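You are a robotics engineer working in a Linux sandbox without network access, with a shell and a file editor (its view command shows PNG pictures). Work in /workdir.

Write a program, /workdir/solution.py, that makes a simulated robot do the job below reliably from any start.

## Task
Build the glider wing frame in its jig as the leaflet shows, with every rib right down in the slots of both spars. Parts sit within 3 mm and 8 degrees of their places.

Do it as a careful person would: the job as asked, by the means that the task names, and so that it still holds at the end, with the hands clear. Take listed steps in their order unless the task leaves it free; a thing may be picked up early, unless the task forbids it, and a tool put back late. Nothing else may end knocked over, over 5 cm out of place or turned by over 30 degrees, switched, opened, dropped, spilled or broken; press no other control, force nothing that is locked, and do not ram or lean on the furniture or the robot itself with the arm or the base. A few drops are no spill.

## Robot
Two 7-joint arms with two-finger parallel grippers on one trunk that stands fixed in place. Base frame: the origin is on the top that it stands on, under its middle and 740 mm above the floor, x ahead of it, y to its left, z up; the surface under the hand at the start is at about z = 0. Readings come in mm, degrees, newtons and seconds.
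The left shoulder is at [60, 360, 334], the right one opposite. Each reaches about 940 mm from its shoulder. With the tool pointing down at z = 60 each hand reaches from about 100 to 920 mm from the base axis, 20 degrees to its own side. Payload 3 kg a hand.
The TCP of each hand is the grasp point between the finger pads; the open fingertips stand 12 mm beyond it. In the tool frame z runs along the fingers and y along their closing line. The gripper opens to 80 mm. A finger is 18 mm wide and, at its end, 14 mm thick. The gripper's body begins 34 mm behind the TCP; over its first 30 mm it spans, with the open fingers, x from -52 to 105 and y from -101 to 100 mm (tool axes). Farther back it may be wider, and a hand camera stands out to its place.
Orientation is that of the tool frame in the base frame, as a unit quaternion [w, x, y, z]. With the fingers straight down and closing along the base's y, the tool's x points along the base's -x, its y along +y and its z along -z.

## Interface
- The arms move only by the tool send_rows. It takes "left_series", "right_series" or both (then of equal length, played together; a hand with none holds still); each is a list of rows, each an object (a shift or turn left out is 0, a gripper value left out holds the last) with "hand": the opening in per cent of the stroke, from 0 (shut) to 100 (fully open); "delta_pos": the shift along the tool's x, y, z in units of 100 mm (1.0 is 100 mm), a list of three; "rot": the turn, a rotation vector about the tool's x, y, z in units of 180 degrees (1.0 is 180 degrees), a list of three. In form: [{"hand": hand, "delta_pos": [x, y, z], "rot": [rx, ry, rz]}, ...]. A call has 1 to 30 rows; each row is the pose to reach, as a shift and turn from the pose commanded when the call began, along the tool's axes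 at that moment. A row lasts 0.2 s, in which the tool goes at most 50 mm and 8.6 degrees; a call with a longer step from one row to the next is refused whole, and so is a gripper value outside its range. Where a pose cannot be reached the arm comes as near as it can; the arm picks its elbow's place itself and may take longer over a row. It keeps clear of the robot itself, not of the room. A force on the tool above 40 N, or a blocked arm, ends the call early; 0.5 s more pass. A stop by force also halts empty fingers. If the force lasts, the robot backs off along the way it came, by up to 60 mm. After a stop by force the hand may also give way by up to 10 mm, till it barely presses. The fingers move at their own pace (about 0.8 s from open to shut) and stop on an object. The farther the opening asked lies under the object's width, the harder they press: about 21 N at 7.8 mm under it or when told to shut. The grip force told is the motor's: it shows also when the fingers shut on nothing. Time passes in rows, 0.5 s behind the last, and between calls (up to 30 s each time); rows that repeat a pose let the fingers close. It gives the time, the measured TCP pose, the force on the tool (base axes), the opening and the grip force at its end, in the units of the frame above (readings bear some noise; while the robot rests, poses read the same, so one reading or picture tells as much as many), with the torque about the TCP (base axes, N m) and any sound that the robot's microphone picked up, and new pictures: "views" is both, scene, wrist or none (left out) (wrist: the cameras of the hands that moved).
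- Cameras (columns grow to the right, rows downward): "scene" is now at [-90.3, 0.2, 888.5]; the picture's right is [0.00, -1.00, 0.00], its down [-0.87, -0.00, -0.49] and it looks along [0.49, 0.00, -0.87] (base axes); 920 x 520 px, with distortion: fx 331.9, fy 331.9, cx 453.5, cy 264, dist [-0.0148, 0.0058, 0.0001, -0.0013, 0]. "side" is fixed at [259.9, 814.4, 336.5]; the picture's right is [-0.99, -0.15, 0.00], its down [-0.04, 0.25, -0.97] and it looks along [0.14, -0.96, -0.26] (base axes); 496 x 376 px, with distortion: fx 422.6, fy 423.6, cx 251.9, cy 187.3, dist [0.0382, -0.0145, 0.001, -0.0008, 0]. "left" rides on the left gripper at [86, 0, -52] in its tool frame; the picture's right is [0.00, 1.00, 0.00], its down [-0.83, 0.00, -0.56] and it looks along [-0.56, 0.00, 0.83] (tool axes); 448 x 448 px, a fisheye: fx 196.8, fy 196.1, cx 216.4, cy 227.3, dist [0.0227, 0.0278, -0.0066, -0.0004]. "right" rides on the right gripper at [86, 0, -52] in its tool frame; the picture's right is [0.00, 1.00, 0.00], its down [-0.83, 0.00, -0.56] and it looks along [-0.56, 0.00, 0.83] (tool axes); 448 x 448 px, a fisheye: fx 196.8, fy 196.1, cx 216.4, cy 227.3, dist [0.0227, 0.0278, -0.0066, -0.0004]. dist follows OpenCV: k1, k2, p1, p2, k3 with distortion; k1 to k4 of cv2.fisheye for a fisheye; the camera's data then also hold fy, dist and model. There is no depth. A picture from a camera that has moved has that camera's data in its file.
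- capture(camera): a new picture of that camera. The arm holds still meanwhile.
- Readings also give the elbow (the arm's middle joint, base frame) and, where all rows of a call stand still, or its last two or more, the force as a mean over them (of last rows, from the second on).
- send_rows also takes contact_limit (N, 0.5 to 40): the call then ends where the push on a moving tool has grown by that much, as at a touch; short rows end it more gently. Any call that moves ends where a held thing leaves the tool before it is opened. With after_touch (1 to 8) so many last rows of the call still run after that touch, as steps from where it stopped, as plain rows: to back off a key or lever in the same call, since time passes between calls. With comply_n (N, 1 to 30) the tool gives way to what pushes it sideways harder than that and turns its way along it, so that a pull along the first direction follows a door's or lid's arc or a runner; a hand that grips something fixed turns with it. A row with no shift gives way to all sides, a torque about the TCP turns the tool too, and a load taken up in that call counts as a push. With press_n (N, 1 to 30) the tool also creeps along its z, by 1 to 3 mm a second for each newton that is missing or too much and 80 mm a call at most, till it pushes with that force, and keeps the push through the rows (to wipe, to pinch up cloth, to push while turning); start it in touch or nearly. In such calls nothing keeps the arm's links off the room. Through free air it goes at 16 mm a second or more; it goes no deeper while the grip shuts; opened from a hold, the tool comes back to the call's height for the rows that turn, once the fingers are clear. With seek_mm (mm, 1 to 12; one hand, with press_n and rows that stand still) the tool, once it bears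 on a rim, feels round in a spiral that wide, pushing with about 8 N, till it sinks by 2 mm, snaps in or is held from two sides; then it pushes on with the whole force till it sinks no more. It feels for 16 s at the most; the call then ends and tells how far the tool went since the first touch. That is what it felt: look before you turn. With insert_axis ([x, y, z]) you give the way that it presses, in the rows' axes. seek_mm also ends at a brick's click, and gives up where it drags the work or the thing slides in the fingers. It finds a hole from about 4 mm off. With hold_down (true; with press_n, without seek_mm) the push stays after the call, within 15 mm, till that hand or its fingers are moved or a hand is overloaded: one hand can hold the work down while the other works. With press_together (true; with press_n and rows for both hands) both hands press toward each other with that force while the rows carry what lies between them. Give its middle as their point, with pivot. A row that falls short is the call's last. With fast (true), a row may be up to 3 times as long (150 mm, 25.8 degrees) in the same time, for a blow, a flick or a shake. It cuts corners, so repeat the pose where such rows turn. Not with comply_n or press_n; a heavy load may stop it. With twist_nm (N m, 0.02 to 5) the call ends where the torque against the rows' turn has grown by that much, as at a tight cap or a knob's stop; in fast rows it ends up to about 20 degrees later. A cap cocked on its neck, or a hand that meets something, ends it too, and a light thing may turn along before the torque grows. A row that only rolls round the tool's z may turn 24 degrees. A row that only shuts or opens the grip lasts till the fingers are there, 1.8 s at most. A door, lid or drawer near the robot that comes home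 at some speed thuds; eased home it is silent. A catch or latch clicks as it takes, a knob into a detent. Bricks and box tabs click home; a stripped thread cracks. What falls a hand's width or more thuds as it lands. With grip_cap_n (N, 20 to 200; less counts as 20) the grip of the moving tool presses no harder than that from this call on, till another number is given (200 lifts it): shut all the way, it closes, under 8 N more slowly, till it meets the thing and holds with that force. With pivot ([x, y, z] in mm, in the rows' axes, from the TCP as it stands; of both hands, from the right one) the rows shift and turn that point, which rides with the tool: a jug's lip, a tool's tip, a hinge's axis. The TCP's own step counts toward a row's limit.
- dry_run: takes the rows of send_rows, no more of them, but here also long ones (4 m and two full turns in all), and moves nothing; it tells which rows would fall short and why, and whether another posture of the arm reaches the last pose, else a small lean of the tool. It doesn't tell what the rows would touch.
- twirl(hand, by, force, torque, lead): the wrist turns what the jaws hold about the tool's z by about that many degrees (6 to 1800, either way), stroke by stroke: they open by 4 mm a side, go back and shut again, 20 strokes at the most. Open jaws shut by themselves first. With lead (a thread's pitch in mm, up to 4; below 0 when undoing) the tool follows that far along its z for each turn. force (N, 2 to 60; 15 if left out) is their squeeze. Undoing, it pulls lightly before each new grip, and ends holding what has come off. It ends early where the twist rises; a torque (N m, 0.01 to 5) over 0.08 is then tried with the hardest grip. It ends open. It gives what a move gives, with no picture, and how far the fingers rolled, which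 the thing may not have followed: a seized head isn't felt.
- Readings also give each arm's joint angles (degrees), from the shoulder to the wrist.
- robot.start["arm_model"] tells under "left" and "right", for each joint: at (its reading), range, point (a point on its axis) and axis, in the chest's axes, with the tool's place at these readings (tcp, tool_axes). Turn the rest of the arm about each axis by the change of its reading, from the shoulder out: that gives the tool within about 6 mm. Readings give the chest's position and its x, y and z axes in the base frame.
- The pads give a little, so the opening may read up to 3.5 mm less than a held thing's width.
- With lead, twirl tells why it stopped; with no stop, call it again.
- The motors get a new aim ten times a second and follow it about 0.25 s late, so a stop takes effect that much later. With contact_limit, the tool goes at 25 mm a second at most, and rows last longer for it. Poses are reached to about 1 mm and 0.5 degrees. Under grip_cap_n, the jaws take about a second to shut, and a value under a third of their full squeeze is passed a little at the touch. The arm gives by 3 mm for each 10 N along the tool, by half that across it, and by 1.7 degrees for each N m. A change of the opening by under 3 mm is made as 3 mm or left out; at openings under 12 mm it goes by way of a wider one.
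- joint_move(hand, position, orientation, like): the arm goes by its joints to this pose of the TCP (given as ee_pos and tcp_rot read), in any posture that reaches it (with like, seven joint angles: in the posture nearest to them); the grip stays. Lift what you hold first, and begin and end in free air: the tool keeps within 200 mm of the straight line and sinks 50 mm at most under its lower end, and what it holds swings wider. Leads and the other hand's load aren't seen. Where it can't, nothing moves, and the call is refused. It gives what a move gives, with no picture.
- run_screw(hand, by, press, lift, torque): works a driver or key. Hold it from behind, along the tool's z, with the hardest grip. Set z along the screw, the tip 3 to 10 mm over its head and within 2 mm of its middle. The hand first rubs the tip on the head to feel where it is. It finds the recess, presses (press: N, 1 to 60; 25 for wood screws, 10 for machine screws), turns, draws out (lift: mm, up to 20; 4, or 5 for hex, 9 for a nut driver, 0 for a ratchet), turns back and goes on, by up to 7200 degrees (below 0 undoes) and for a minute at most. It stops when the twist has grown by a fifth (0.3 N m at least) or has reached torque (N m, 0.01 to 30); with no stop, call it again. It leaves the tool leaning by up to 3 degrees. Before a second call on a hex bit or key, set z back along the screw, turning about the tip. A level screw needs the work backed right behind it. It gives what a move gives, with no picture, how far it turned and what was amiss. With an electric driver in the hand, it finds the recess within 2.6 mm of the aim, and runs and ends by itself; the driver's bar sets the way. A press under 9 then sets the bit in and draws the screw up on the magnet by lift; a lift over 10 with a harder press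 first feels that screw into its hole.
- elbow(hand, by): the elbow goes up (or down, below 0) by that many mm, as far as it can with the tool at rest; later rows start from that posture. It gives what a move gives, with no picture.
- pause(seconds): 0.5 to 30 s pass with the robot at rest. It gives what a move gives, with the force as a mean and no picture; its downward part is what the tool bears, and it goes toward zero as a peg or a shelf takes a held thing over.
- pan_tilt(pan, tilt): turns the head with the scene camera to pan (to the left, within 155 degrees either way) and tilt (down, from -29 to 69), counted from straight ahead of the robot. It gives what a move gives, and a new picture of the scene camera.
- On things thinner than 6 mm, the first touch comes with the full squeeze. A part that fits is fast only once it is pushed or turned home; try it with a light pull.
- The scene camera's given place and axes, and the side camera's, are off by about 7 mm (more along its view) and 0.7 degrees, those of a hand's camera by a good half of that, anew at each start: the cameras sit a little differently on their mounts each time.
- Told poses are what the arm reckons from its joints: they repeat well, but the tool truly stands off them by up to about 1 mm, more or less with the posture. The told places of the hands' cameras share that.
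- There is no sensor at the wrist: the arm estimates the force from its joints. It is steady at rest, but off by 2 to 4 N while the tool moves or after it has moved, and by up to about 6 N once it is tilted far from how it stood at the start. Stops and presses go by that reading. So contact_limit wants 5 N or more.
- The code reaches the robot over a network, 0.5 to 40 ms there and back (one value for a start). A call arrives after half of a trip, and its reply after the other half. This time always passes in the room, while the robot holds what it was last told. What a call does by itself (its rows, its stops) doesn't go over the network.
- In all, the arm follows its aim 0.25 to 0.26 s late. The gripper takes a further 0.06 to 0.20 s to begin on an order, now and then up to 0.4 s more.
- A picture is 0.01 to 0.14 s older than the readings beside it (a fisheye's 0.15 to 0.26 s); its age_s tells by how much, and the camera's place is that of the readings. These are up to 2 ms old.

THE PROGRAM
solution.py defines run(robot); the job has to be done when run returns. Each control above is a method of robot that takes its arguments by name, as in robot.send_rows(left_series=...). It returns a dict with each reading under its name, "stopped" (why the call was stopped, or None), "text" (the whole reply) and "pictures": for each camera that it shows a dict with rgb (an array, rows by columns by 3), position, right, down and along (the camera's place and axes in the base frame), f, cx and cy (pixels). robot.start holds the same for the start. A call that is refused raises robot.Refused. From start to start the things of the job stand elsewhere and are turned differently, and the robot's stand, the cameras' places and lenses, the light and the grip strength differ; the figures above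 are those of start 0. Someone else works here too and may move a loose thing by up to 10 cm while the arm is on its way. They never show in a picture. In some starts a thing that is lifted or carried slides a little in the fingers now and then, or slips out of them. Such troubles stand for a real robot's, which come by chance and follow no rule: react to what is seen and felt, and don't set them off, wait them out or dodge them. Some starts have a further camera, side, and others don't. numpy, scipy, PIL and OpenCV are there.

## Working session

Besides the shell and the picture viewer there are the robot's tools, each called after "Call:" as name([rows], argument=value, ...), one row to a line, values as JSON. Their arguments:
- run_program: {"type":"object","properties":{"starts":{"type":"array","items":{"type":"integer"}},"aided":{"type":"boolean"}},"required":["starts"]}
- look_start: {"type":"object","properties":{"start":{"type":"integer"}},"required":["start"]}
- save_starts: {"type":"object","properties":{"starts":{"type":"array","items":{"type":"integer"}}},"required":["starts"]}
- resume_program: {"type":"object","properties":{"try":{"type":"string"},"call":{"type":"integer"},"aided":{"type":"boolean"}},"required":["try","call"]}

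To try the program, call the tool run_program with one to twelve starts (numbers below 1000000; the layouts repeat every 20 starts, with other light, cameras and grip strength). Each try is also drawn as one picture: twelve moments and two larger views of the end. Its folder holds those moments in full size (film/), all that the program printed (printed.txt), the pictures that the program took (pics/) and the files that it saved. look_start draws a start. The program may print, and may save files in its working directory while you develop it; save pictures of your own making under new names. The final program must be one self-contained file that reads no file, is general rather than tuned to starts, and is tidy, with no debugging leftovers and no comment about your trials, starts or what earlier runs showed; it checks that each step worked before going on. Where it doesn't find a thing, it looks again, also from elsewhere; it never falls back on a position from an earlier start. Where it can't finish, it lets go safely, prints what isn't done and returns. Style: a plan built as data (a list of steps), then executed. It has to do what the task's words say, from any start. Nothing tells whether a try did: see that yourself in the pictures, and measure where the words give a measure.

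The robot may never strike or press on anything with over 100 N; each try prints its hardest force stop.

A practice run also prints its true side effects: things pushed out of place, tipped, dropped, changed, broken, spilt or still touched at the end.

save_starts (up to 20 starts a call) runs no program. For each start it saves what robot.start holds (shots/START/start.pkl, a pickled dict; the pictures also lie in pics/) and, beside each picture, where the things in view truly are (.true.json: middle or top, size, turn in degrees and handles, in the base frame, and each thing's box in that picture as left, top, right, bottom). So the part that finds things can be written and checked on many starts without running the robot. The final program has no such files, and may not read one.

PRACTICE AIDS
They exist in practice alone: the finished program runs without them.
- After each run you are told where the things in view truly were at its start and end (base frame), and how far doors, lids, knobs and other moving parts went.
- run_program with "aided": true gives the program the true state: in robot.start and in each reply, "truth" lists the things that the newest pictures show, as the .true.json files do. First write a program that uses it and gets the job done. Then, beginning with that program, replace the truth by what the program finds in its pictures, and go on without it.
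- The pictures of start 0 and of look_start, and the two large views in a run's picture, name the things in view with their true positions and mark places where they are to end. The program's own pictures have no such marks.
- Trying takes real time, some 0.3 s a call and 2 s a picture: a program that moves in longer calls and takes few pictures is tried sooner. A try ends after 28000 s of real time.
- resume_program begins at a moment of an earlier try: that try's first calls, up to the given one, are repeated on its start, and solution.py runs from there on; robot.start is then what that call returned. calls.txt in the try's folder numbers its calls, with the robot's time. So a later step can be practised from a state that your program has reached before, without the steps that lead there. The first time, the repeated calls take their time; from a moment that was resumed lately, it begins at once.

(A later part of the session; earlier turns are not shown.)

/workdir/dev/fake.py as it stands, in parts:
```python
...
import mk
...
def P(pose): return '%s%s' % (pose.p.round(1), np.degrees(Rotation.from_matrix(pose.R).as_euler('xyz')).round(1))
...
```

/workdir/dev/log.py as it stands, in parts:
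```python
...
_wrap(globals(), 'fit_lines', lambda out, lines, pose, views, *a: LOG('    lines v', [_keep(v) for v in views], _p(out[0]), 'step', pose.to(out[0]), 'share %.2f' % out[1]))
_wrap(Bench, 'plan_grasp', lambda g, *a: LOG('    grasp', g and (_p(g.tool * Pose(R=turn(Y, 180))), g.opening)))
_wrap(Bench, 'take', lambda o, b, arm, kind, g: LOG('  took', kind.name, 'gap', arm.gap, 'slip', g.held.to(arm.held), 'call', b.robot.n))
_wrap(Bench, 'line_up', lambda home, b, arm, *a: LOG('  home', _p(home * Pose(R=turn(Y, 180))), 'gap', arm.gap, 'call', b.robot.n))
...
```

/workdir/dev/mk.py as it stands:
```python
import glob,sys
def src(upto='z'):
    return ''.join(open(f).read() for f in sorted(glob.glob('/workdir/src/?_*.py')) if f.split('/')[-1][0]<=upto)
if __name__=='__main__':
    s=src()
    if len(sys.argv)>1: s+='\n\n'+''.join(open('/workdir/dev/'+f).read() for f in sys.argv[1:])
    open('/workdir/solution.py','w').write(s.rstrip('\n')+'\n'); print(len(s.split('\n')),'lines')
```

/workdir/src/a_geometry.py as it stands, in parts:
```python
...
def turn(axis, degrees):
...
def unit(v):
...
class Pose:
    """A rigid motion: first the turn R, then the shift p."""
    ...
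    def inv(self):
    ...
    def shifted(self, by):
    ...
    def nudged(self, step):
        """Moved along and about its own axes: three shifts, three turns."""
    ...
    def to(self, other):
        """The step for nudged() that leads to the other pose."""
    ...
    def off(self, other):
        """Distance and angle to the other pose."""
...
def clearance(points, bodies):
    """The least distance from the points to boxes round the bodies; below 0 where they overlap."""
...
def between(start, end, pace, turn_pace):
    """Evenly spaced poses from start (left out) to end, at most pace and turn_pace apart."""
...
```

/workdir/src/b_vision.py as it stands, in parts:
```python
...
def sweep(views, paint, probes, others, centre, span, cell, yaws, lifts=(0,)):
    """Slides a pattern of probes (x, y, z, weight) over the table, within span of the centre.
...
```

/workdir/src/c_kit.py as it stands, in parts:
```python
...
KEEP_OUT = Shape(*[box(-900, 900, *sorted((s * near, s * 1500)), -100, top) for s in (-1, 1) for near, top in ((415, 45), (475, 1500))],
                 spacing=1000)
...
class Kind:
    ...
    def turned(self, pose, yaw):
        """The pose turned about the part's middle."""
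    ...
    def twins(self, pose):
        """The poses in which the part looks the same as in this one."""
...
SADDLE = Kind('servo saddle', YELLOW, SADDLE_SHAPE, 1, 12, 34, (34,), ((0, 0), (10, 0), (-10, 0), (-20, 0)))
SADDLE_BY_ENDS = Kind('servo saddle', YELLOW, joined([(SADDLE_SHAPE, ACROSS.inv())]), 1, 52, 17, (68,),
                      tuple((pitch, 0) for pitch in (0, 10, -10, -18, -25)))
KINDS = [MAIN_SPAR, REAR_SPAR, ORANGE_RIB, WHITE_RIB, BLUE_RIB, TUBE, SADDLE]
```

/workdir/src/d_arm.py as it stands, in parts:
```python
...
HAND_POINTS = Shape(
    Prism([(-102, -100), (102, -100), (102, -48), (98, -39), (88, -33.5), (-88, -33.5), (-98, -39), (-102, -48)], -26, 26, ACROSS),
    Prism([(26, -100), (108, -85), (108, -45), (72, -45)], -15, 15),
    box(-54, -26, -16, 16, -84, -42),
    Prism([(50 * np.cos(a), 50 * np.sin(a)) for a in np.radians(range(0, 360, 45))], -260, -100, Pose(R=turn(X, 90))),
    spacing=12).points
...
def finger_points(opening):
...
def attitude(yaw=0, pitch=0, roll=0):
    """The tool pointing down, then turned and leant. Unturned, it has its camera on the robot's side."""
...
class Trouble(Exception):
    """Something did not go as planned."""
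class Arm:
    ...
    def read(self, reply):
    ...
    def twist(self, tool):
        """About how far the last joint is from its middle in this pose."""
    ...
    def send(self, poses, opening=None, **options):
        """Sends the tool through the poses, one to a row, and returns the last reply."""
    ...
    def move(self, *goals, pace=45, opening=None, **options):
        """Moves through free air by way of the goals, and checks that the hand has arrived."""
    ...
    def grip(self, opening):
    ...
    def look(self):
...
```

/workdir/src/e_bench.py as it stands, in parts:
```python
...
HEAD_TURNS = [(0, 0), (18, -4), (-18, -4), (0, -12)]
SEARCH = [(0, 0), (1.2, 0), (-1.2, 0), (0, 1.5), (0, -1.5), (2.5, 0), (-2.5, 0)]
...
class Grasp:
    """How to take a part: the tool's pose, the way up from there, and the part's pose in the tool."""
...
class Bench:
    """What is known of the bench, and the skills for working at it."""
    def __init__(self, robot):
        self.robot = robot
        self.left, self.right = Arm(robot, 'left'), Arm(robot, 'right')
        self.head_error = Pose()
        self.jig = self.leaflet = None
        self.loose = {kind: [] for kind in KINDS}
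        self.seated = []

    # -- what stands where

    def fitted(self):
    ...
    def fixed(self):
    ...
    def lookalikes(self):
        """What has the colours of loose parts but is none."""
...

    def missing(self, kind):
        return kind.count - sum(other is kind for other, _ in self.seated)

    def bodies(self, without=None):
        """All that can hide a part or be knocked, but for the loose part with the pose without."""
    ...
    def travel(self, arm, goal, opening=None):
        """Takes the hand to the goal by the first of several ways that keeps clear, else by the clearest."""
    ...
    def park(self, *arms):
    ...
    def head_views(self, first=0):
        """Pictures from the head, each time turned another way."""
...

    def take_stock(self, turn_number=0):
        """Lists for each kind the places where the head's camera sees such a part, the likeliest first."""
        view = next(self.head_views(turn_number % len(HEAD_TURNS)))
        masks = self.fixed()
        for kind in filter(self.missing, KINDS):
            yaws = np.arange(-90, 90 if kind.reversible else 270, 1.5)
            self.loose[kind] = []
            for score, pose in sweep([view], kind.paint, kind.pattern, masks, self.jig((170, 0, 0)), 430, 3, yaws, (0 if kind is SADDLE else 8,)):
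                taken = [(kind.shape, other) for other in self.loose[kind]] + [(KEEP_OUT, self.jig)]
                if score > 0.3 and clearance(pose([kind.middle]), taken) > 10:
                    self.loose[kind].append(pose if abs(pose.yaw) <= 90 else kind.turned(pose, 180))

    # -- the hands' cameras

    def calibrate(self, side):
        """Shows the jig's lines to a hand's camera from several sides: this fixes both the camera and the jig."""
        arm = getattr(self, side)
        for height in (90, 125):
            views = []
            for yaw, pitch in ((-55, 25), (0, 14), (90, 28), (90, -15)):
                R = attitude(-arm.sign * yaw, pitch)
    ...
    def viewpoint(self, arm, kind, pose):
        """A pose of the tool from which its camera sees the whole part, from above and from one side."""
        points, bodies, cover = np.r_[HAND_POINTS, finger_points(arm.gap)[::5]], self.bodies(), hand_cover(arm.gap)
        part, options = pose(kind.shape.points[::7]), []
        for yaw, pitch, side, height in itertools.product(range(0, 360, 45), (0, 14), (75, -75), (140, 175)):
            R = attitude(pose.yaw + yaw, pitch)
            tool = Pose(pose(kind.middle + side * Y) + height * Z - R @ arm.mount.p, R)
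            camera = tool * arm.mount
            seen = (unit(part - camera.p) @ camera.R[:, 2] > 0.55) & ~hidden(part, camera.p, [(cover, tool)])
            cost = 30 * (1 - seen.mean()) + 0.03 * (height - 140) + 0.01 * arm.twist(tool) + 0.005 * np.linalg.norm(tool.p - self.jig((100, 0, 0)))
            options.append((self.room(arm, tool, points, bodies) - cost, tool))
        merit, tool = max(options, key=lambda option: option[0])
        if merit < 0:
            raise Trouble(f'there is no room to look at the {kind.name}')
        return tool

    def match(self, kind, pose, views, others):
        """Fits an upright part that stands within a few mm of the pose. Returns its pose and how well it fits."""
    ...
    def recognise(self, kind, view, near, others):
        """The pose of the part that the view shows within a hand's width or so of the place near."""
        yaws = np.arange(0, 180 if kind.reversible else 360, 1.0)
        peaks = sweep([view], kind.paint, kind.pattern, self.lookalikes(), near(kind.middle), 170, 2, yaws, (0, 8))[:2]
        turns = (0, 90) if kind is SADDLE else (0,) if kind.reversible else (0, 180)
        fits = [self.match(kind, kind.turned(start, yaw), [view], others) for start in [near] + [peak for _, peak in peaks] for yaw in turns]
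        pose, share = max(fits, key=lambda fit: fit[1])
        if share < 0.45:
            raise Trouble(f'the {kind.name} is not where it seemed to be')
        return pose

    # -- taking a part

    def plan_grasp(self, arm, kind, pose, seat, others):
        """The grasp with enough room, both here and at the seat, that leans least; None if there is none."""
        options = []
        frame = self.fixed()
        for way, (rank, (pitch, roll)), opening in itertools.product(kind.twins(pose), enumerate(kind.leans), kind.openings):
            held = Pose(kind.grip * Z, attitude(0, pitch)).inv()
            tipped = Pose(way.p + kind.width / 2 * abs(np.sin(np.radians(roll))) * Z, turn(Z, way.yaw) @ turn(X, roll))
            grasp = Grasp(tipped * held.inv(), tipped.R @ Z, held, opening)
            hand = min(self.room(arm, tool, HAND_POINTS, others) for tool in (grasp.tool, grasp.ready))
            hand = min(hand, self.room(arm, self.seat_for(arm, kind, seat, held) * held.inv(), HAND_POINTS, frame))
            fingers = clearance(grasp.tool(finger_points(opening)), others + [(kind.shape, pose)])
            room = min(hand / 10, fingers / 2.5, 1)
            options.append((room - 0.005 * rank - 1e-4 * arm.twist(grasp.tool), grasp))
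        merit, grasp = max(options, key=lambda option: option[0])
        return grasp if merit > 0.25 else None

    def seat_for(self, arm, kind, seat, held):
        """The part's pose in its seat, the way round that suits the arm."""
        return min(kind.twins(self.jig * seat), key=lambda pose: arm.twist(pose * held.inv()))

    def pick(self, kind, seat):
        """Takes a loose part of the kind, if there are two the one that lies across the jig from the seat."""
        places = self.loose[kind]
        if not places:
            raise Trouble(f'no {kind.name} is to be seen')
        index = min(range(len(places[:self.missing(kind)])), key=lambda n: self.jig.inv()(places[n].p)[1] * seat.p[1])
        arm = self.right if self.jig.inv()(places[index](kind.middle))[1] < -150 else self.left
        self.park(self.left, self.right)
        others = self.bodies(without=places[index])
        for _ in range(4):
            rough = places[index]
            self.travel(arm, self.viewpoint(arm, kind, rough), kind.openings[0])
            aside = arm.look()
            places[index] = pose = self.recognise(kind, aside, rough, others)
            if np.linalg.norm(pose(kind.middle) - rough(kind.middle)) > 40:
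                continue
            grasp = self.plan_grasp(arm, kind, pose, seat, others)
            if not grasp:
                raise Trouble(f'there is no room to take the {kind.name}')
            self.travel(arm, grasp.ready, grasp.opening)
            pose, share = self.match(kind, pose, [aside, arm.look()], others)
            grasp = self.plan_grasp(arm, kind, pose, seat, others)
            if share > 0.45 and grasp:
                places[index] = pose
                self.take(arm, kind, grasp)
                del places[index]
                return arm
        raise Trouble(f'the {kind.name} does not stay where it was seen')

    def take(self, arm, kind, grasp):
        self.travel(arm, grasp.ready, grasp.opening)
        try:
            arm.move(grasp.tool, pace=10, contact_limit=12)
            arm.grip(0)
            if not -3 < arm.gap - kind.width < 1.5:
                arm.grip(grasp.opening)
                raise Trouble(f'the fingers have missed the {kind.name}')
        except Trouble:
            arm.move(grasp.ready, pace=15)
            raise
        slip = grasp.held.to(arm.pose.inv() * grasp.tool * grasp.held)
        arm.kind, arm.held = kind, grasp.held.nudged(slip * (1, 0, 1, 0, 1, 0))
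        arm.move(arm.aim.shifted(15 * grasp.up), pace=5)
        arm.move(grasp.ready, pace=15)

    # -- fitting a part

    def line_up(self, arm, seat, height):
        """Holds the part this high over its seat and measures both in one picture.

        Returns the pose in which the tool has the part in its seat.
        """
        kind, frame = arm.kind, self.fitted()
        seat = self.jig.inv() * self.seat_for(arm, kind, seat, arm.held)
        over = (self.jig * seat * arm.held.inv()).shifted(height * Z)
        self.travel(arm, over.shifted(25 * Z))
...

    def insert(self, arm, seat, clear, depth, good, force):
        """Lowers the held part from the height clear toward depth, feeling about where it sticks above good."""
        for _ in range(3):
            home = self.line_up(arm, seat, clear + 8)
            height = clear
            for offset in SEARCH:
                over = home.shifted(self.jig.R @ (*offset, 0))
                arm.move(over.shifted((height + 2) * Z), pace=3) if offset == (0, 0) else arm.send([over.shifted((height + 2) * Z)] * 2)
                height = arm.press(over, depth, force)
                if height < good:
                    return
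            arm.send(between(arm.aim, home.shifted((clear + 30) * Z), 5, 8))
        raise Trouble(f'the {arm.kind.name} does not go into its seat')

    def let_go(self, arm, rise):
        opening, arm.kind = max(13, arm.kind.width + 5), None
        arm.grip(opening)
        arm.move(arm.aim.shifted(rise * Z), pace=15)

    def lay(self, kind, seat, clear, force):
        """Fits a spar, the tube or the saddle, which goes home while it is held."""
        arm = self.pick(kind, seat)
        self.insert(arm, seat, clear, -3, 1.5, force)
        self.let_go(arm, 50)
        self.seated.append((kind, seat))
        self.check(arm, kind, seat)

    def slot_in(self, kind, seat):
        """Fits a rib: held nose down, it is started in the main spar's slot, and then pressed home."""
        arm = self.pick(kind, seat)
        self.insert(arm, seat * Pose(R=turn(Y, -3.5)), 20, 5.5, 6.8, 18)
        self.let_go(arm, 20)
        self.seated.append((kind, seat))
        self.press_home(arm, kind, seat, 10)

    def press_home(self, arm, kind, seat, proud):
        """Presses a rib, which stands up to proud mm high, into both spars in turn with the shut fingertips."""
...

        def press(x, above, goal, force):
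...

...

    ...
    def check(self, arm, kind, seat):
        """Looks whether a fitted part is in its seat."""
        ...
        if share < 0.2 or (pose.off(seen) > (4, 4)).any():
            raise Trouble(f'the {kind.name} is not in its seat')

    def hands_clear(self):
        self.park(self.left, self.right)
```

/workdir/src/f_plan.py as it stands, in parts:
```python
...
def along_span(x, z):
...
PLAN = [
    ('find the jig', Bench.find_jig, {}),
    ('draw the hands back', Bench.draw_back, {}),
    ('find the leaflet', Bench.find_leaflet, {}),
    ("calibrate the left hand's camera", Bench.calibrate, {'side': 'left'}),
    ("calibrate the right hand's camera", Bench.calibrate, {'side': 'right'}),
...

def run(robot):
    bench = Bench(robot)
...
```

View /workdir/start0/pics/000_right.png

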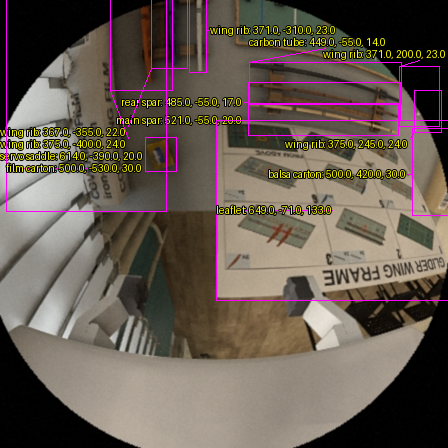

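```bash
cd /workdir && cp -r src /tmp/src_bak && python - <<'E'
s=open('src/e_bench.py').read()

# ---- viewpoint
a=s.index("        for yaw, pitch, side, height in itertools.product(range(0, 360, 45)"); b=s.index("            camera = tool * arm.mount")
s=s[:a]+'''        for yaw, pitch, bearing, height in itertools.product(range(0, 360, 45), (0, 14), (0, 180, 45, 135, 225, 315), (140, 175)):
            R = attitude(pose.yaw + yaw, pitch)
            tool = Pose(pose(kind.middle + 75 * turn(Z, bearing) @ Y) + height * Z - R @ arm.mount.p, R)
'''+s[b:]
s=s.replace("""            cost = 30 * (1 - seen.mean()) + 0.03 * (height - 140) + 0.01 * arm.twist(tool) + 0.005 * np.linalg.norm(tool.p - self.jig((100, 0, 0)))
""","""            cost = 30 * (1 - seen.mean()) + 0.03 * (height - 140) + 4 * bool(bearing % 180)
            cost += 0.01 * arm.twist(tool) + 0.005 * np.linalg.norm(tool.p - self.jig((100, 0, 0)))
""")

# ---- grasp planning .. take
a=s.index("    # -- taking a part"); b=s.index("    # -- fitting a part")
s=s[:a]+'''    # -- taking a part

    def plan_grasp(self, arm, kind, pose, others, seat=None, least=0.25):
        """The grasp with enough room, both here and at the seat, that leans least; None if there is none."""
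        options = []
        for way, (rank, (pitch, roll)), opening in itertools.product(kind.twins(pose), enumerate(kind.leans), kind.openings):
            held = Pose(kind.grip * Z, attitude(0, pitch)).inv()
            tipped = Pose(way.p + kind.width / 2 * abs(np.sin(np.radians(roll))) * Z, turn(Z, way.yaw) @ turn(X, roll))
            grasp = Grasp(tipped * held.inv(), tipped.R @ Z, held, opening)
            hand = min(self.room(arm, tool, HAND_POINTS, others) for tool in (grasp.tool, grasp.ready))
            if seat:
                hand = min(hand, self.room(arm, self.seat_for(arm, kind, seat, held) * held.inv(), HAND_POINTS, self.fixed()))
            fingers = clearance(grasp.tool(finger_points(opening)), others + [(kind.shape, pose)])
            room = min(hand / 10, fingers / 2.5, 1)
            options.append((room - 0.005 * rank - 1e-4 * arm.twist(grasp.tool), grasp))
        merit, grasp = max(options, key=lambda option: option[0])
        return grasp if merit > least else None

    def seat_for(self, arm, kind, seat, held):
        """The part's pose in its seat, the way round that suits the arm."""
        return min(kind.twins(self.jig * seat), key=lambda pose: arm.twist(pose * held.inv()))

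    def pick(self, kind, seat):
        """Takes a loose part of the kind and returns the arm that holds it.

        Of two ribs it takes the one across the jig from the seat. A place where the hand finds nothing is struck off.
        """
        self.park(self.left, self.right)
        places = self.loose[kind]
        for _ in range(8):
            if not places:
                break
            index = min(range(len(places[:self.missing(kind)])), key=lambda n: self.jig.inv()(places[n].p)[1] * seat.p[1])
            rough, others = places[index], self.bodies(without=places[index])
            arm = self.right if self.jig.inv()(rough(kind.middle))[1] < -150 else self.left
            self.park(self.left if arm is self.right else self.right)
            self.travel(arm, self.viewpoint(arm, kind, rough), kind.openings[0])
            aside = arm.look()
            places[index] = pose = self.recognise(kind, aside, rough, others)
            if not pose:
                del places[index]
                continue
            if np.linalg.norm(pose(kind.middle) - rough(kind.middle)) > 40:
                continue
            grasp = self.plan_grasp(arm, kind, pose, others, seat)
            if not grasp:
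                places[index] = self.set_aside(arm, kind, pose, others, seat)
                continue
            self.travel(arm, grasp.ready, grasp.opening)
            pose, share = self.match(kind, pose, [aside, arm.look()], others)
            grasp = self.plan_grasp(arm, kind, pose, others, seat)
            if share > 0.45 and grasp:
                places[index] = pose
                self.take(arm, kind, grasp)
                del places[index]
                return arm
        raise Trouble(f'no {kind.name} is to be found')

    def take(self, arm, kind, grasp, play=1.5):
        """Closes the fingers on the part, which may lie askew by play mm between them, and lifts it."""
        self.travel(arm, grasp.ready, grasp.opening)
        arm.move(grasp.tool, pace=10, contact_limit=12)
        arm.grip(0)
        if not -3 < arm.gap - kind.width < play:
            arm.grip(grasp.opening)
            raise Trouble(f'the fingers have missed the {kind.name}')
        slip = grasp.held.to(arm.pose.inv() * grasp.tool * grasp.held)
        arm.kind, arm.held, arm.source = kind, grasp.held.nudged(slip * (1, 0, 1, 0, 1, 0)), grasp
        arm.move(arm.aim.shifted(15 * grasp.up), pace=5)
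        arm.move(grasp.ready, pace=15)

    def set_down(self, arm, pose, up=Z):
        """Lowers the held part into the pose, or till it touches, and lets go."""
        home = pose * arm.held.inv()
        self.travel(arm, home.shifted(45 * up))
        arm.send(between(arm.aim, home.shifted(15 * up), 10, 8) + between(home.shifted(15 * up), home, 2, 8), contact_limit=10)
        self.let_go(arm, arm.source.opening, 45 * up)

    def let_go(self, arm, opening, away):
        arm.kind = None
        arm.grip(opening)
        arm.move(arm.aim.shifted(2 * unit(away)), arm.aim.shifted(away), pace=15)

    def set_aside(self, arm, kind, pose, others, seat):
        """Moves the saddle, held by its ends, to the nearest place with room to take it properly. Returns that place."""
        holds = (pose * Pose(R=turn(Z, 90 + skew)) for skew in (0, 15, -15, 28, -28) if kind is SADDLE)
        grasp = next(filter(None, (self.plan_grasp(arm, SADDLE_BY_ENDS, hold, others, least=0.8) for hold in holds)), None)
        moves = sorted(itertools.product(range(-75, 76, 25), range(-75, 76, 25), range(-60, 61, 20)), key=np.linalg.norm)
        for dx, dy, yaw in moves if grasp else ():
            place = Pose(pose.p + (dx, dy, 0), turn(Z, yaw) @ pose.R)
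            tool = place * pose.inv() * grasp.tool
            if (min(self.room(arm, tool, HAND_POINTS, others), clearance(place(kind.shape.points), others) - 10) > 12
                    and all(self.plan_grasp(arm, kind, kind.turned(place, skew), others, seat, 0.9) for skew in (-20, 20))):
                self.take(arm, SADDLE_BY_ENDS, grasp, play=20)
                self.set_down(arm, tool * arm.held)
                return place
        raise Trouble(f'there is no room to take the {kind.name}')

'''+s[b:]

s=s.replace('''        """The pose of the part that the view shows within a hand's width or so of the place near."""''','''        """The pose of the part that the view shows within a hand's width or so of the place near, or None."""''')
s=s.replace('''        if share < 0.45:
            raise Trouble(f'the {kind.name} is not where it seemed to be')
        return pose
''','''        return pose if share > 0.5 else None
''')

# ---- fitting
a=s.index("    def insert(self"); b=s.index("    def press_home(self")
s=s[:a]+'''    def insert(self, arm, seat, clear, depth, good, force):
        """Lowers the held part from the height clear toward depth, and feels about where it sticks above good."""
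        for _ in range(3):
            home, height = self.line_up(arm, seat, clear + 8), clear
            for offset in SEARCH:
                spot = home.shifted(self.jig.R @ (*offset, 0))
                arm.send(between(arm.aim, spot.shifted((height + 2) * Z), 3, 8))
                height = arm.press(spot, depth, force)
                if height < good:
                    return
                arm.send([arm.aim.shifted(1.5 * Z)])
            arm.send(between(arm.aim, home.shifted((clear + 30) * Z), 5, 8))
        raise Trouble(f'the {arm.kind.name} does not go into its seat')

    def lay(self, kind, seat, clear, force):
        """Fits a spar, the tube or the saddle, which goes home while it is held."""
        if not self.is_seated(seat):
            arm = self.pick(kind, seat)
            self.insert(arm, seat, clear, -3, 1.5, force)
            self.seated.append((kind, seat))
            self.let_go(arm, max(13, kind.width + 7), 50 * Z)
            self.last_arm = arm
        self.check(self.last_arm, kind, seat)

    def slot_in(self, kind, seat):
        """Fits a rib: held nose down, it is started in the main spar's slot, and then pressed home."""
        if not self.is_seated(seat):
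            arm = self.pick(kind, seat)
            self.insert(arm, seat * Pose(R=turn(Y, -3.5)), 20, 5.5, 6.8, 18)
            self.seated.append((kind, seat))
            self.let_go(arm, 13, 20 * Z)
            self.last_arm = arm
        self.press_home(self.last_arm, kind, seat, 10)

'''+s[b:]
s=s.replace('''    def missing(self, kind):''','''    def is_seated(self, seat):
        return any(seat is other for _, other in self.seated)

    def missing(self, kind):''')
s=s.replace('''        self.seated = []

''','''        self.seated = []
        self.last_arm = self.left

''')
s=s.replace('''            raise Trouble(f'the {kind.name} is not in its seat')
''','''            self.seated.remove((kind, seat))
            raise Trouble(f'the {kind.name} is not in its seat')
''')
s=s.replace('''        self.park(self.left, self.right)

''' if False else '''    def hands_clear(self):
        self.park(self.left, self.right)
''','''    def hands_clear(self):
        """Puts back what a hand still holds, lifts the hands off the work and parks them."""
        for arm in (self.left, self.right):
            if arm.aim.p[2] < 90:
                arm.move(arm.aim.shifted(2 * Z), arm.aim.shifted(-35 * arm.aim.R @ Z), pace=6)
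            if arm.kind:
                self.set_down(arm, arm.source.tool * arm.source.held, arm.source.up)
            self.park(arm)

    def recover(self, attempt):
        """Makes ready for another attempt: hands clear, and a fresh look at where the parts are."""
        if self.jig:
            self.hands_clear()
        if self.leaflet:
            self.take_stock(attempt)
''')

# ---- stock
a=s.index("    def take_stock(self"); b=s.index("    # -- the hands' cameras")
s=s[:a]+'''    def take_stock(self, attempt=0):
        """Lists for each kind the places where such a part is seen, the likeliest first.

        Later attempts look with the head turned another way, and with the hands' cameras.
        """
        views = [next(self.head_views(attempt % len(HEAD_TURNS)))]
        if attempt > 1:
            views += [self.left.look(), self.right.look()]
        for kind in filter(self.missing, KINDS):
            yaws, lifts = np.arange(-90, 90 if kind.reversible else 270, 1.5), (0 if kind is SADDLE else 8,)
            peaks = [peak for view in views for peak in sweep([view], kind.paint, kind.pattern, self.lookalikes() + [self.board(kind)], self.jig((170, 0, 0)), 430, 3, yaws, lifts)]
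            self.loose[kind] = []
            for score, pose in sorted(peaks, key=lambda peak: -peak[0]):
                taken = [(kind.shape, other) for other in self.loose[kind]] + [(KEEP_OUT, self.jig)]
                if score > 0.3 and clearance(pose([kind.middle]), taken) > 10:
                    self.loose[kind].append(pose if abs(pose.yaw) <= 90 else kind.turned(pose, 180))

'''.replace("self.lookalikes() + [self.board(kind)]","masks").replace("        for kind in filter(self.missing","        masks = self.lookalikes() if attempt else self.fixed()\n        for kind in filter(self.missing")+s[b:]
open('src/e_bench.py','w').write(s)

s=open('src/f_plan.py').read()
a=s.index("def run(robot)")
s=s[:a]+'''ATTEMPTS = 4


def carry_out(bench, name, skill, arguments):
    """Does one step of the plan, if need be in several attempts. Tells whether it is done."""
    for attempt in range(ATTEMPTS):
        try:
            if attempt:
                bench.recover(attempt)
            skill(bench, **arguments)
            return True
        except (Trouble, bench.robot.Refused) as trouble:
            print(f'{name}: {trouble}')
    return False


def run(robot):
    bench = Bench(robot)
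    for number, step in enumerate(PLAN):
        if not carry_out(bench, *step):
            print('Not done:', '; '.join(name for name, _, _ in PLAN[number:]))
            carry_out(bench, *PLAN[-1])
            return
    print('The wing frame is built.')
'''
open('src/f_plan.py','w').write(s)
E
cat > dev/t_sad.py <<'E'
from fake import *
rng=np.random.default_rng(0)
b,T=bench(0); b.seated=[(a['kind'],a['seat']) for n,f,a in PLAN if 'kind' in a and a['kind'] is not SADDLE]; b.right.gap=34
from collections import Counter
C=Counter()
def take(arm,kind,g,play): arm.held=g.held; b.g=g
b.take=take; b.set_down=lambda arm,pose: None
for i in range(150):
    p=b.leaflet((rng.uniform(-60,135),-rng.uniform(245,345),0)); pose=Pose(p,turn(Z,rng.uniform(0,180)))
    g=b.plan_grasp(b.right,SADDLE,pose,b.fixed(),along_span(62,0)); e=None
    if not g:
        t=time.time()
        try: e=b.set_aside(b.right,SADDLE,pose,b.fixed(),along_span(62,0))
        except Trouble: pass
        print(b.leaflet.inv()(p),round(pose.yaw),e and (pose.to(e)[5].round(),e.p-pose.p,P(b.g.tool*Pose(R=turn(Y,180)))),'%.1fs'%(time.time()-t))
    try: v=b.viewpoint(b.right,SADDLE,pose)
    except Trouble: v=None; print('no view',b.leaflet.inv()(p),round(pose.yaw))
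    C[bool(g),bool(e),bool(v)]+=1
print(C)
E
cd dev && time python t_sad.py
```

```text
[  64.2 -272.     0. ] 7 None 0.7s
[ 107.2 -248.4    0. ] 131 None 0.1s
[  60.  -283.4    0. ] 179 (np.float64(20.0), array([-50.,   0.,   0.]), '[ 612.5 -354.4   17. ][ 0.  -0.  89.5]') 0.3s
[  74.2 -283.9    0. ] 24 None 0.8s
[  95.3 -268.1    0. ] 9 None 0.6s
[ 125. -291.    0.] 136 None 0.7s
[ 121.8 -256.5    0. ] 131 None 0.1s
[  45.1 -289.3    0. ] 168 (np.float64(0.0), array([  0., -50.,   0.]), '[ 597.6 -360.3   17. ][ 0.  10.  77.6]') 0.6s
[  87.8 -296.3    0. ] 167 (np.float64(0.0), array([-75., -25.,   0.]), '[ 640.3 -367.3   17. ][ 0.  10.  92.2]') 1.4s
[ 113.2 -267.6    0. ] 22 None 0.6s
[ 100.4 -286.5    0. ] 149 None 0.7s
[  67.3 -272.4    0. ] 126 (np.float64(-40.0), array([-75.,   0.,   0.]), '[ 619.8 -343.4   17. ][  0.  -18.   51.5]') 0.6s
[ 124.  -257.7    0. ] 156 None 0.7s
[   0.2 -272.     0. ] 155 (np.float64(-20.0), array([-25.,   0.,   0.]), '[ 552.7 -343.    17. ][ 0.  -0.  65.4]') 0.2s
[ 134.  -276.6    0. ] 33 None 0.6s
[ 107.8 -269.7    0. ] 25 None 1.0s
[  42.1 -253.9    0. ] 177 None 0.7s
[  51.4 -245.6    0. ] 139 None 0.1s
[  52.6 -305.2    0. ] 173 (np.float64(0.0), array([  0., -25.,   0.]), '[ 605.1 -376.2   17. ][-0.  10.  83.2]') 0.2s
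[ 110.3 -292.2    0. ] 164 None 0.7s
[  71.4 -276.8    0. ] 128 (np.float64(-40.0), array([-75.,   0.,   0.]), '[ 623.9 -347.8   17. ][ -0. -18.  53.]') 0.7s
[  29.8 -295.7    0. ] 142 (np.float64(0.0), array([-50.,   0.,   0.]), '[ 582.3 -366.7   17. ][ 0.  -0.  52.1]') 0.3s
[  97.6 -293.9    0. ] 178 None 0.7s
[ 104.5 -287.4    0. ] 176 None 0.8s
[ 118.2 -292.6    0. ] 155 None 0.6s
[  76.8 -274.4    0. ] 138 None 0.8s
[ 114.9 -303.3    0. ] 7 (np.float64(0.0), array([  0., -25.,   0.]), '[ 667.4 -374.3   17. ][ 0.  10.  97.2]') 0.1s
[  78.7 -301.9    0. ] 149 (np.float64(20.0), array([  0., -25.,   0.]), '[ 631.2 -372.9   17. ][-0.  10.  58.7]') 0.2s
[  75.8 -277.8    0. ] 32 (np.float64(0.0), array([-50.,   0.,   0.]), '[ 628.3 -348.8   17. ][ -0.   -0.  106.6]') 0.2s
[  48.8 -246.2    0. ] 128 None 0.1s
[ 115.7 -279.2    0. ] 43 (np.float64(0.0), array([-75.,   0.,   0.]), '[ 668.2 -350.2   17. ][  0.  -0. 105.]') 0.6s
[  53.1 -264.1    0. ] 176 None 0.8s
[  41.4 -287.7    0. ] 7 (np.float64(20.0), array([-25., -25.,   0.]), '[ 593.9 -358.7   17. ][ 0.  10.  97.3]') 0.3s
[  17.4 -265.2    0. ] 169 (np.float64(20.0), array([-25.,   0.,   0.]), '[ 569.9 -336.2   17. ][  0.  -10.   78.8]') 0.2s
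[ 133.2 -271.5    0. ] 150 None 1.0s
[  43.  -267.7    0. ] 140 (np.float64(40.0), array([-75.,   0.,   0.]), '[ 595.5 -338.7   17. ][ -0. -10.  50.]') 0.9s
Counter({(True, False, True): 114, (False, False, True): 21, (False, True, True): 15})
real	0m54.030s
user	0m54.073s
sys	0m0.132s
```

```bash
cd /workdir && python - <<'E'
s=open('src/e_bench.py').read()
a=s.index("        holds = (pose"); b=s.index("                self.take(arm, SADDLE_BY_ENDS")
s=s[:a]+'''        holds = (pose * Pose(R=turn(Z, 90 + skew)) for skew in (0, 15, -15, 28, -28, 40, -40) if kind is SADDLE)
        grasp = next(filter(None, (self.plan_grasp(arm, SADDLE_BY_ENDS, hold, others, least=0.75) for hold in holds)), None)
        moves = sorted(itertools.product(range(-200, 1, 25), range(-75, 76, 25), range(-60, 61, 30)), key=np.linalg.norm)
        for dx, dy, yaw in moves if grasp else ():
            place = Pose(pose.p + self.jig.R @ (dx, dy, 0), turn(Z, yaw) @ pose.R)
            tool = place * pose.inv() * grasp.tool
            if (self.room(arm, tool, HAND_POINTS, others) > 12 and clearance(place(kind.shape.points[::3]), others + self.emptied) > 20
                    and all(self.plan_grasp(arm, kind, kind.turned(place, skew), others, seat, 0.9) for skew in (-12, 12))):
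'''+s[b:]
s=s.replace('''                del places[index]
                return arm''','''                self.emptied.append((kind.shape, places.pop(index)))
                return arm''')
s=s.replace('''        self.seated = []
''','''        self.seated, self.emptied = [], []
''')
open('src/e_bench.py','w').write(s)
E
cd dev && time python t_sad.py
```

```text
[  64.2 -272.     0. ] 7 (np.float64(-30.0), array([-100.,    0.,    0.]), '[ 616.7 -343.    17. ][  0.  -10.   97.4]') 0.3s
[ 107.2 -248.4    0. ] 131 None 0.2s
[  60.  -283.4    0. ] 179 (np.float64(0.0), array([-75.,  25.,   0.]), '[ 612.5 -354.4   17. ][ 0.  -0.  89.5]') 0.2s
[  74.2 -283.9    0. ] 24 (np.float64(-30.0), array([-100.,   25.,    0.]), '[ 626.7 -354.9   17. ][ -0.   -0.  114.3]') 0.2s
[  95.3 -268.1    0. ] 9 (np.float64(0.0), array([-100.,    0.,    0.]), '[ 647.8 -339.1   17. ][  0.  -10.   99.4]') 0.2s
[ 125. -291.    0.] 136 (np.float64(30.0), array([-150.,   25.,    0.]), '[ 677.5 -362.    17. ][ 0.  -0.  61.4]') 0.6s
[ 121.8 -256.5    0. ] 131 (np.float64(-60.0), array([-150.,    0.,    0.]), '[ 674.3 -327.5   17. ][  0.  -25.   81.2]') 0.4s
[  45.1 -289.3    0. ] 168 (np.float64(0.0), array([  0., -50.,   0.]), '[ 597.6 -360.3   17. ][ 0.  10.  77.6]') 0.2s
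[  87.8 -296.3    0. ] 167 (np.float64(0.0), array([-125.,   25.,    0.]), '[ 640.3 -367.3   17. ][ 0.  -0.  77.2]') 0.5s
[ 113.2 -267.6    0. ] 22 (np.float64(-30.0), array([-175.,   25.,    0.]), '[ 665.7 -338.6   17. ][ -0.  -18.  112.4]') 0.4s
[ 100.4 -286.5    0. ] 149 (np.float64(-60.0), array([-125.,   25.,    0.]), '[ 652.9 -357.5   17. ][ 0.  -0.  74.4]') 0.4s
[  67.3 -272.4    0. ] 126 (np.float64(-30.0), array([-50.,   0.,   0.]), '[ 619.8 -343.4   17. ][  0.  -18.   51.5]') 0.2s
[ 124.  -257.7    0. ] 156 (np.float64(0.0), array([-175.,    0.,    0.]), '[ 676.5 -328.7   17. ][  0.  -18.   80.7]') 0.4s
[   0.2 -272.     0. ] 155 (np.float64(30.0), array([0., 0., 0.]), '[ 552.7 -343.    17. ][ 0.  -0.  65.4]') 0.1s
[ 134.  -276.6    0. ] 33 (np.float64(-30.0), array([-150.,   25.,    0.]), '[ 686.5 -347.6   17. ][  0.  -18.  122.9]') 0.2s
[ 107.8 -269.7    0. ] 25 (np.float64(0.0), array([-100.,    0.,    0.]), '[ 660.3 -340.7   17. ][  0.  -10.  100.4]') 0.3s
[  42.1 -253.9    0. ] 177 (np.float64(0.0), array([-100.,   25.,    0.]), '[ 594.6 -324.9   17. ][  0.  -25.   86.7]') 0.2s
[  51.4 -245.6    0. ] 139 None 0.1s
[  52.6 -305.2    0. ] 173 (np.float64(0.0), array([  0., -25.,   0.]), '[ 605.1 -376.2   17. ][-0.  10.  83.2]') 0.1s
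[ 110.3 -292.2    0. ] 164 (np.float64(0.0), array([-150.,   25.,    0.]), '[ 662.8 -363.2   17. ][ 0.  -0.  74.3]') 0.4s
[  71.4 -276.8    0. ] 128 (np.float64(-30.0), array([-50.,   0.,   0.]), '[ 623.9 -347.8   17. ][ -0. -18.  53.]') 0.2s
[  29.8 -295.7    0. ] 142 (np.float64(30.0), array([-50.,  25.,   0.]), '[ 582.3 -366.7   17. ][ 0.  -0.  52.1]') 0.3s
[  97.6 -293.9    0. ] 178 (np.float64(0.0), array([-125.,   25.,    0.]), '[ 650.1 -364.9   17. ][ 0. -0. 88.]') 0.4s
[ 104.5 -287.4    0. ] 176 (np.float64(0.0), array([-125.,   25.,    0.]), '[ 657.  -358.4   17. ][ 0.  -0.  86.3]') 0.4s
[ 118.2 -292.6    0. ] 155 (np.float64(30.0), array([-125.,   25.,    0.]), '[ 670.7 -363.6   17. ][ 0.  -0.  65.5]') 0.3s
[  76.8 -274.4    0. ] 138 (np.float64(30.0), array([-100.,   25.,    0.]), '[ 629.3 -345.4   17. ][  0.  -10.   63.2]') 0.5s
[ 114.9 -303.3    0. ] 7 (np.float64(0.0), array([  0., -25.,   0.]), '[ 667.4 -374.3   17. ][ 0.  10.  97.2]') 0.1s
[  78.7 -301.9    0. ] 149 (np.float64(30.0), array([  0., -25.,   0.]), '[ 631.2 -372.9   17. ][-0.  10.  58.7]') 0.2s
[  75.8 -277.8    0. ] 32 (np.float64(0.0), array([-50.,   0.,   0.]), '[ 628.3 -348.8   17. ][ -0.   -0.  106.6]') 0.1s
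[  48.8 -246.2    0. ] 128 None 0.1s
[ 115.7 -279.2    0. ] 43 (np.float64(0.0), array([-75.,   0.,   0.]), '[ 668.2 -350.2   17. ][  0.  -0. 105.]') 0.3s
[  53.1 -264.1    0. ] 176 (np.float64(0.0), array([-100.,   25.,    0.]), '[ 605.6 -335.1   17. ][  0.  -18.   85.6]') 0.3s
[  41.4 -287.7    0. ] 7 (np.float64(0.0), array([-50.,   0.,   0.]), '[ 593.9 -358.7   17. ][ 0.  10.  97.3]') 0.2s
[  17.4 -265.2    0. ] 169 (np.float64(0.0), array([-50.,   0.,   0.]), '[ 569.9 -336.2   17. ][  0.  -10.   78.8]') 0.2s
[ 133.2 -271.5    0. ] 150 (np.float64(-60.0), array([-125.,    0.,    0.]), '[ 685.7 -342.5   17. ][  0.  -10.   74.5]') 0.6s
[  43.  -267.7    0. ] 140 (np.float64(30.0), array([-75.,   0.,   0.]), '[ 595.5 -338.7   17. ][ -0. -10.  50.]') 0.4s
Counter({(True, False, True): 114, (False, True, True): 33, (False, False, True): 3})
real	0m43.050s
user	0m43.078s
sys	0m0.152s
```

```bash
cd /workdir && sed -i "s/_wrap(Bench, 'take', lambda o, b, arm, kind, g: LOG/_wrap(Bench, 'take', lambda o, b, arm, kind, g, **k: LOG/" dev/log.py && sed -i "s/lambda g, \*a: LOG('    grasp'/lambda g, *a, **k: LOG('    grasp'/" dev/log.py && python dev/mk.py log.py
```

```text
1253 lines
```

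Call:
run_program(starts=[0,8], aided=true)

```text
start 0: the program ran to its end; ended at 875 s after 651 calls; force stops 4, the hardest at 71 N; side effects: none; picture: runs/035_start0/film.png
truly, at the start (base frame, mm): main spar middle [521.0, -55.0, 20.0], turned -90.0 degrees; rear spar middle [485.0, -55.0, 17.0], turned -90.0 degrees; wing rib middle [367.0, 290.0, 22.0], turned -90.0 degrees; wing rib middle [375.0, 245.0, 24.0], turned -90.0 degrees; wing rib middle [371.0, 200.0, 23.0], turned -90.0 degrees; wing rib middle [371.0, -310.0, 23.0], turned -90.0 degrees; wing rib middle [367.0, -355.0, 22.0], turned -90.0 degrees; wing rib middle [375.0, -400.0, 24.0], turned -90.0 degrees; carbon tube middle [449.0, -55.0, 14.0], turned -90.0 degrees; servo saddle middle [614.0, -390.0, 20.0], turned -166.0 degrees; leaflet middle [649.0, -71.0, 133.0], turned -90.0 degrees; balsa carton middle [500.0, 420.0, 30.0], turned 0.0 degrees; film carton middle [500.0, -530.0, 30.0], turned 180.0 degrees
truly, at the end (base frame, mm): main spar middle [255.0, -55.0, 19.0], turned -90.0 degrees; rear spar middle [317.0, -55.0, 16.0], turned -90.0 degrees; wing rib middle [287.0, -205.0, 23.0], turned -90.0 degrees; wing rib middle [295.0, -85.0, 25.0], turned -90.0 degrees; wing rib middle [291.0, -145.0, 24.0], turned -90.0 degrees; wing rib middle [291.0, 35.0, 24.0], turned -90.0 degrees; wing rib middle [287.0, 95.0, 23.0], turned -90.0 degrees; wing rib middle [295.0, -25.0, 25.0], turned -90.0 degrees; carbon tube middle [277.0, -52.0, 32.0], turned -90.0 degrees; servo saddle middle [317.0, -55.0, 29.0], turned -90.0 degrees; balsa carton middle [500.0, 420.0, 30.0], turned 0.0 degrees; film carton middle [500.0, -530.0, 30.0], turned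 180.0 degrees; leaflet middle [649.0, -71.0, 133.0], turned -90.0 degrees; clip-in motor middle [525.0, 666.0, 35.0], turned -90.0 degrees
The wing frame is built.

start 8: the program ran to its end; ended at 1049 s after 763 calls; force stops 0; side effects: none; picture: runs/035_start8/film.png
truly, at the start (base frame, mm): main spar middle [521.0, -105.0, 20.0], turned -90.0 degrees; rear spar middle [485.0, -105.0, 17.0], turned -90.0 degrees; wing rib middle [367.0, 240.0, 22.0], turned -90.0 degrees; wing rib middle [375.0, 195.0, 24.0], turned -90.0 degrees; wing rib middle [371.0, 150.0, 23.0], turned -90.0 degrees; wing rib middle [371.0, -360.0, 23.0], turned -90.0 degrees; wing rib middle [367.0, -405.0, 22.0], turned -90.0 degrees; wing rib middle [375.0, -450.0, 24.0], turned -90.0 degrees; carbon tube middle [449.0, -105.0, 14.0], turned -90.0 degrees; servo saddle middle [624.0, -374.0, 20.0], turned -41.0 degrees; leaflet middle [637.0, -94.0, 133.0], turned -91.0 degrees; balsa carton middle [500.0, 370.0, 30.0], turned 0.0 degrees; film carton middle [500.0, -580.0, 30.0], turned -180.0 degrees
truly, at the end (base frame, mm): main spar middle [255.0, -105.0, 19.0], turned -90.0 degrees; rear spar middle [317.0, -105.0, 16.0], turned -90.0 degrees; wing rib middle [287.0, -255.0, 23.0], turned -90.0 degrees; wing rib middle [295.0, -135.0, 25.0], turned -90.0 degrees; wing rib middle [291.0, -195.0, 24.0], turned -90.0 degrees; wing rib middle [291.0, -15.0, 24.0], turned -90.0 degrees; wing rib middle [287.0, 45.0, 23.0], turned -90.0 degrees; wing rib middle [295.0, -75.0, 25.0], turned -90.0 degrees; carbon tube middle [277.0, -107.0, 32.0], turned -90.0 degrees; servo saddle middle [317.0, -104.0, 29.0], turned 90.0 degrees; balsa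 carton middle [500.0, 370.0, 30.0], turned 0.0 degrees; film carton middle [500.0, -580.0, 30.0], turned -180.0 degrees; leaflet middle [637.0, -94.0, 133.0], turned -91.0 degrees; clip-in motor middle [524.0, 616.0, 35.0], turned -90.0 degrees
carbon tube into the notches: the left hand did not arrive (stopped in row 5 (left hand): the force on the tool changed by as much as was asked; the commanded pose now lies on the row's line, as far along as the tool got)
The wing frame is built.
```

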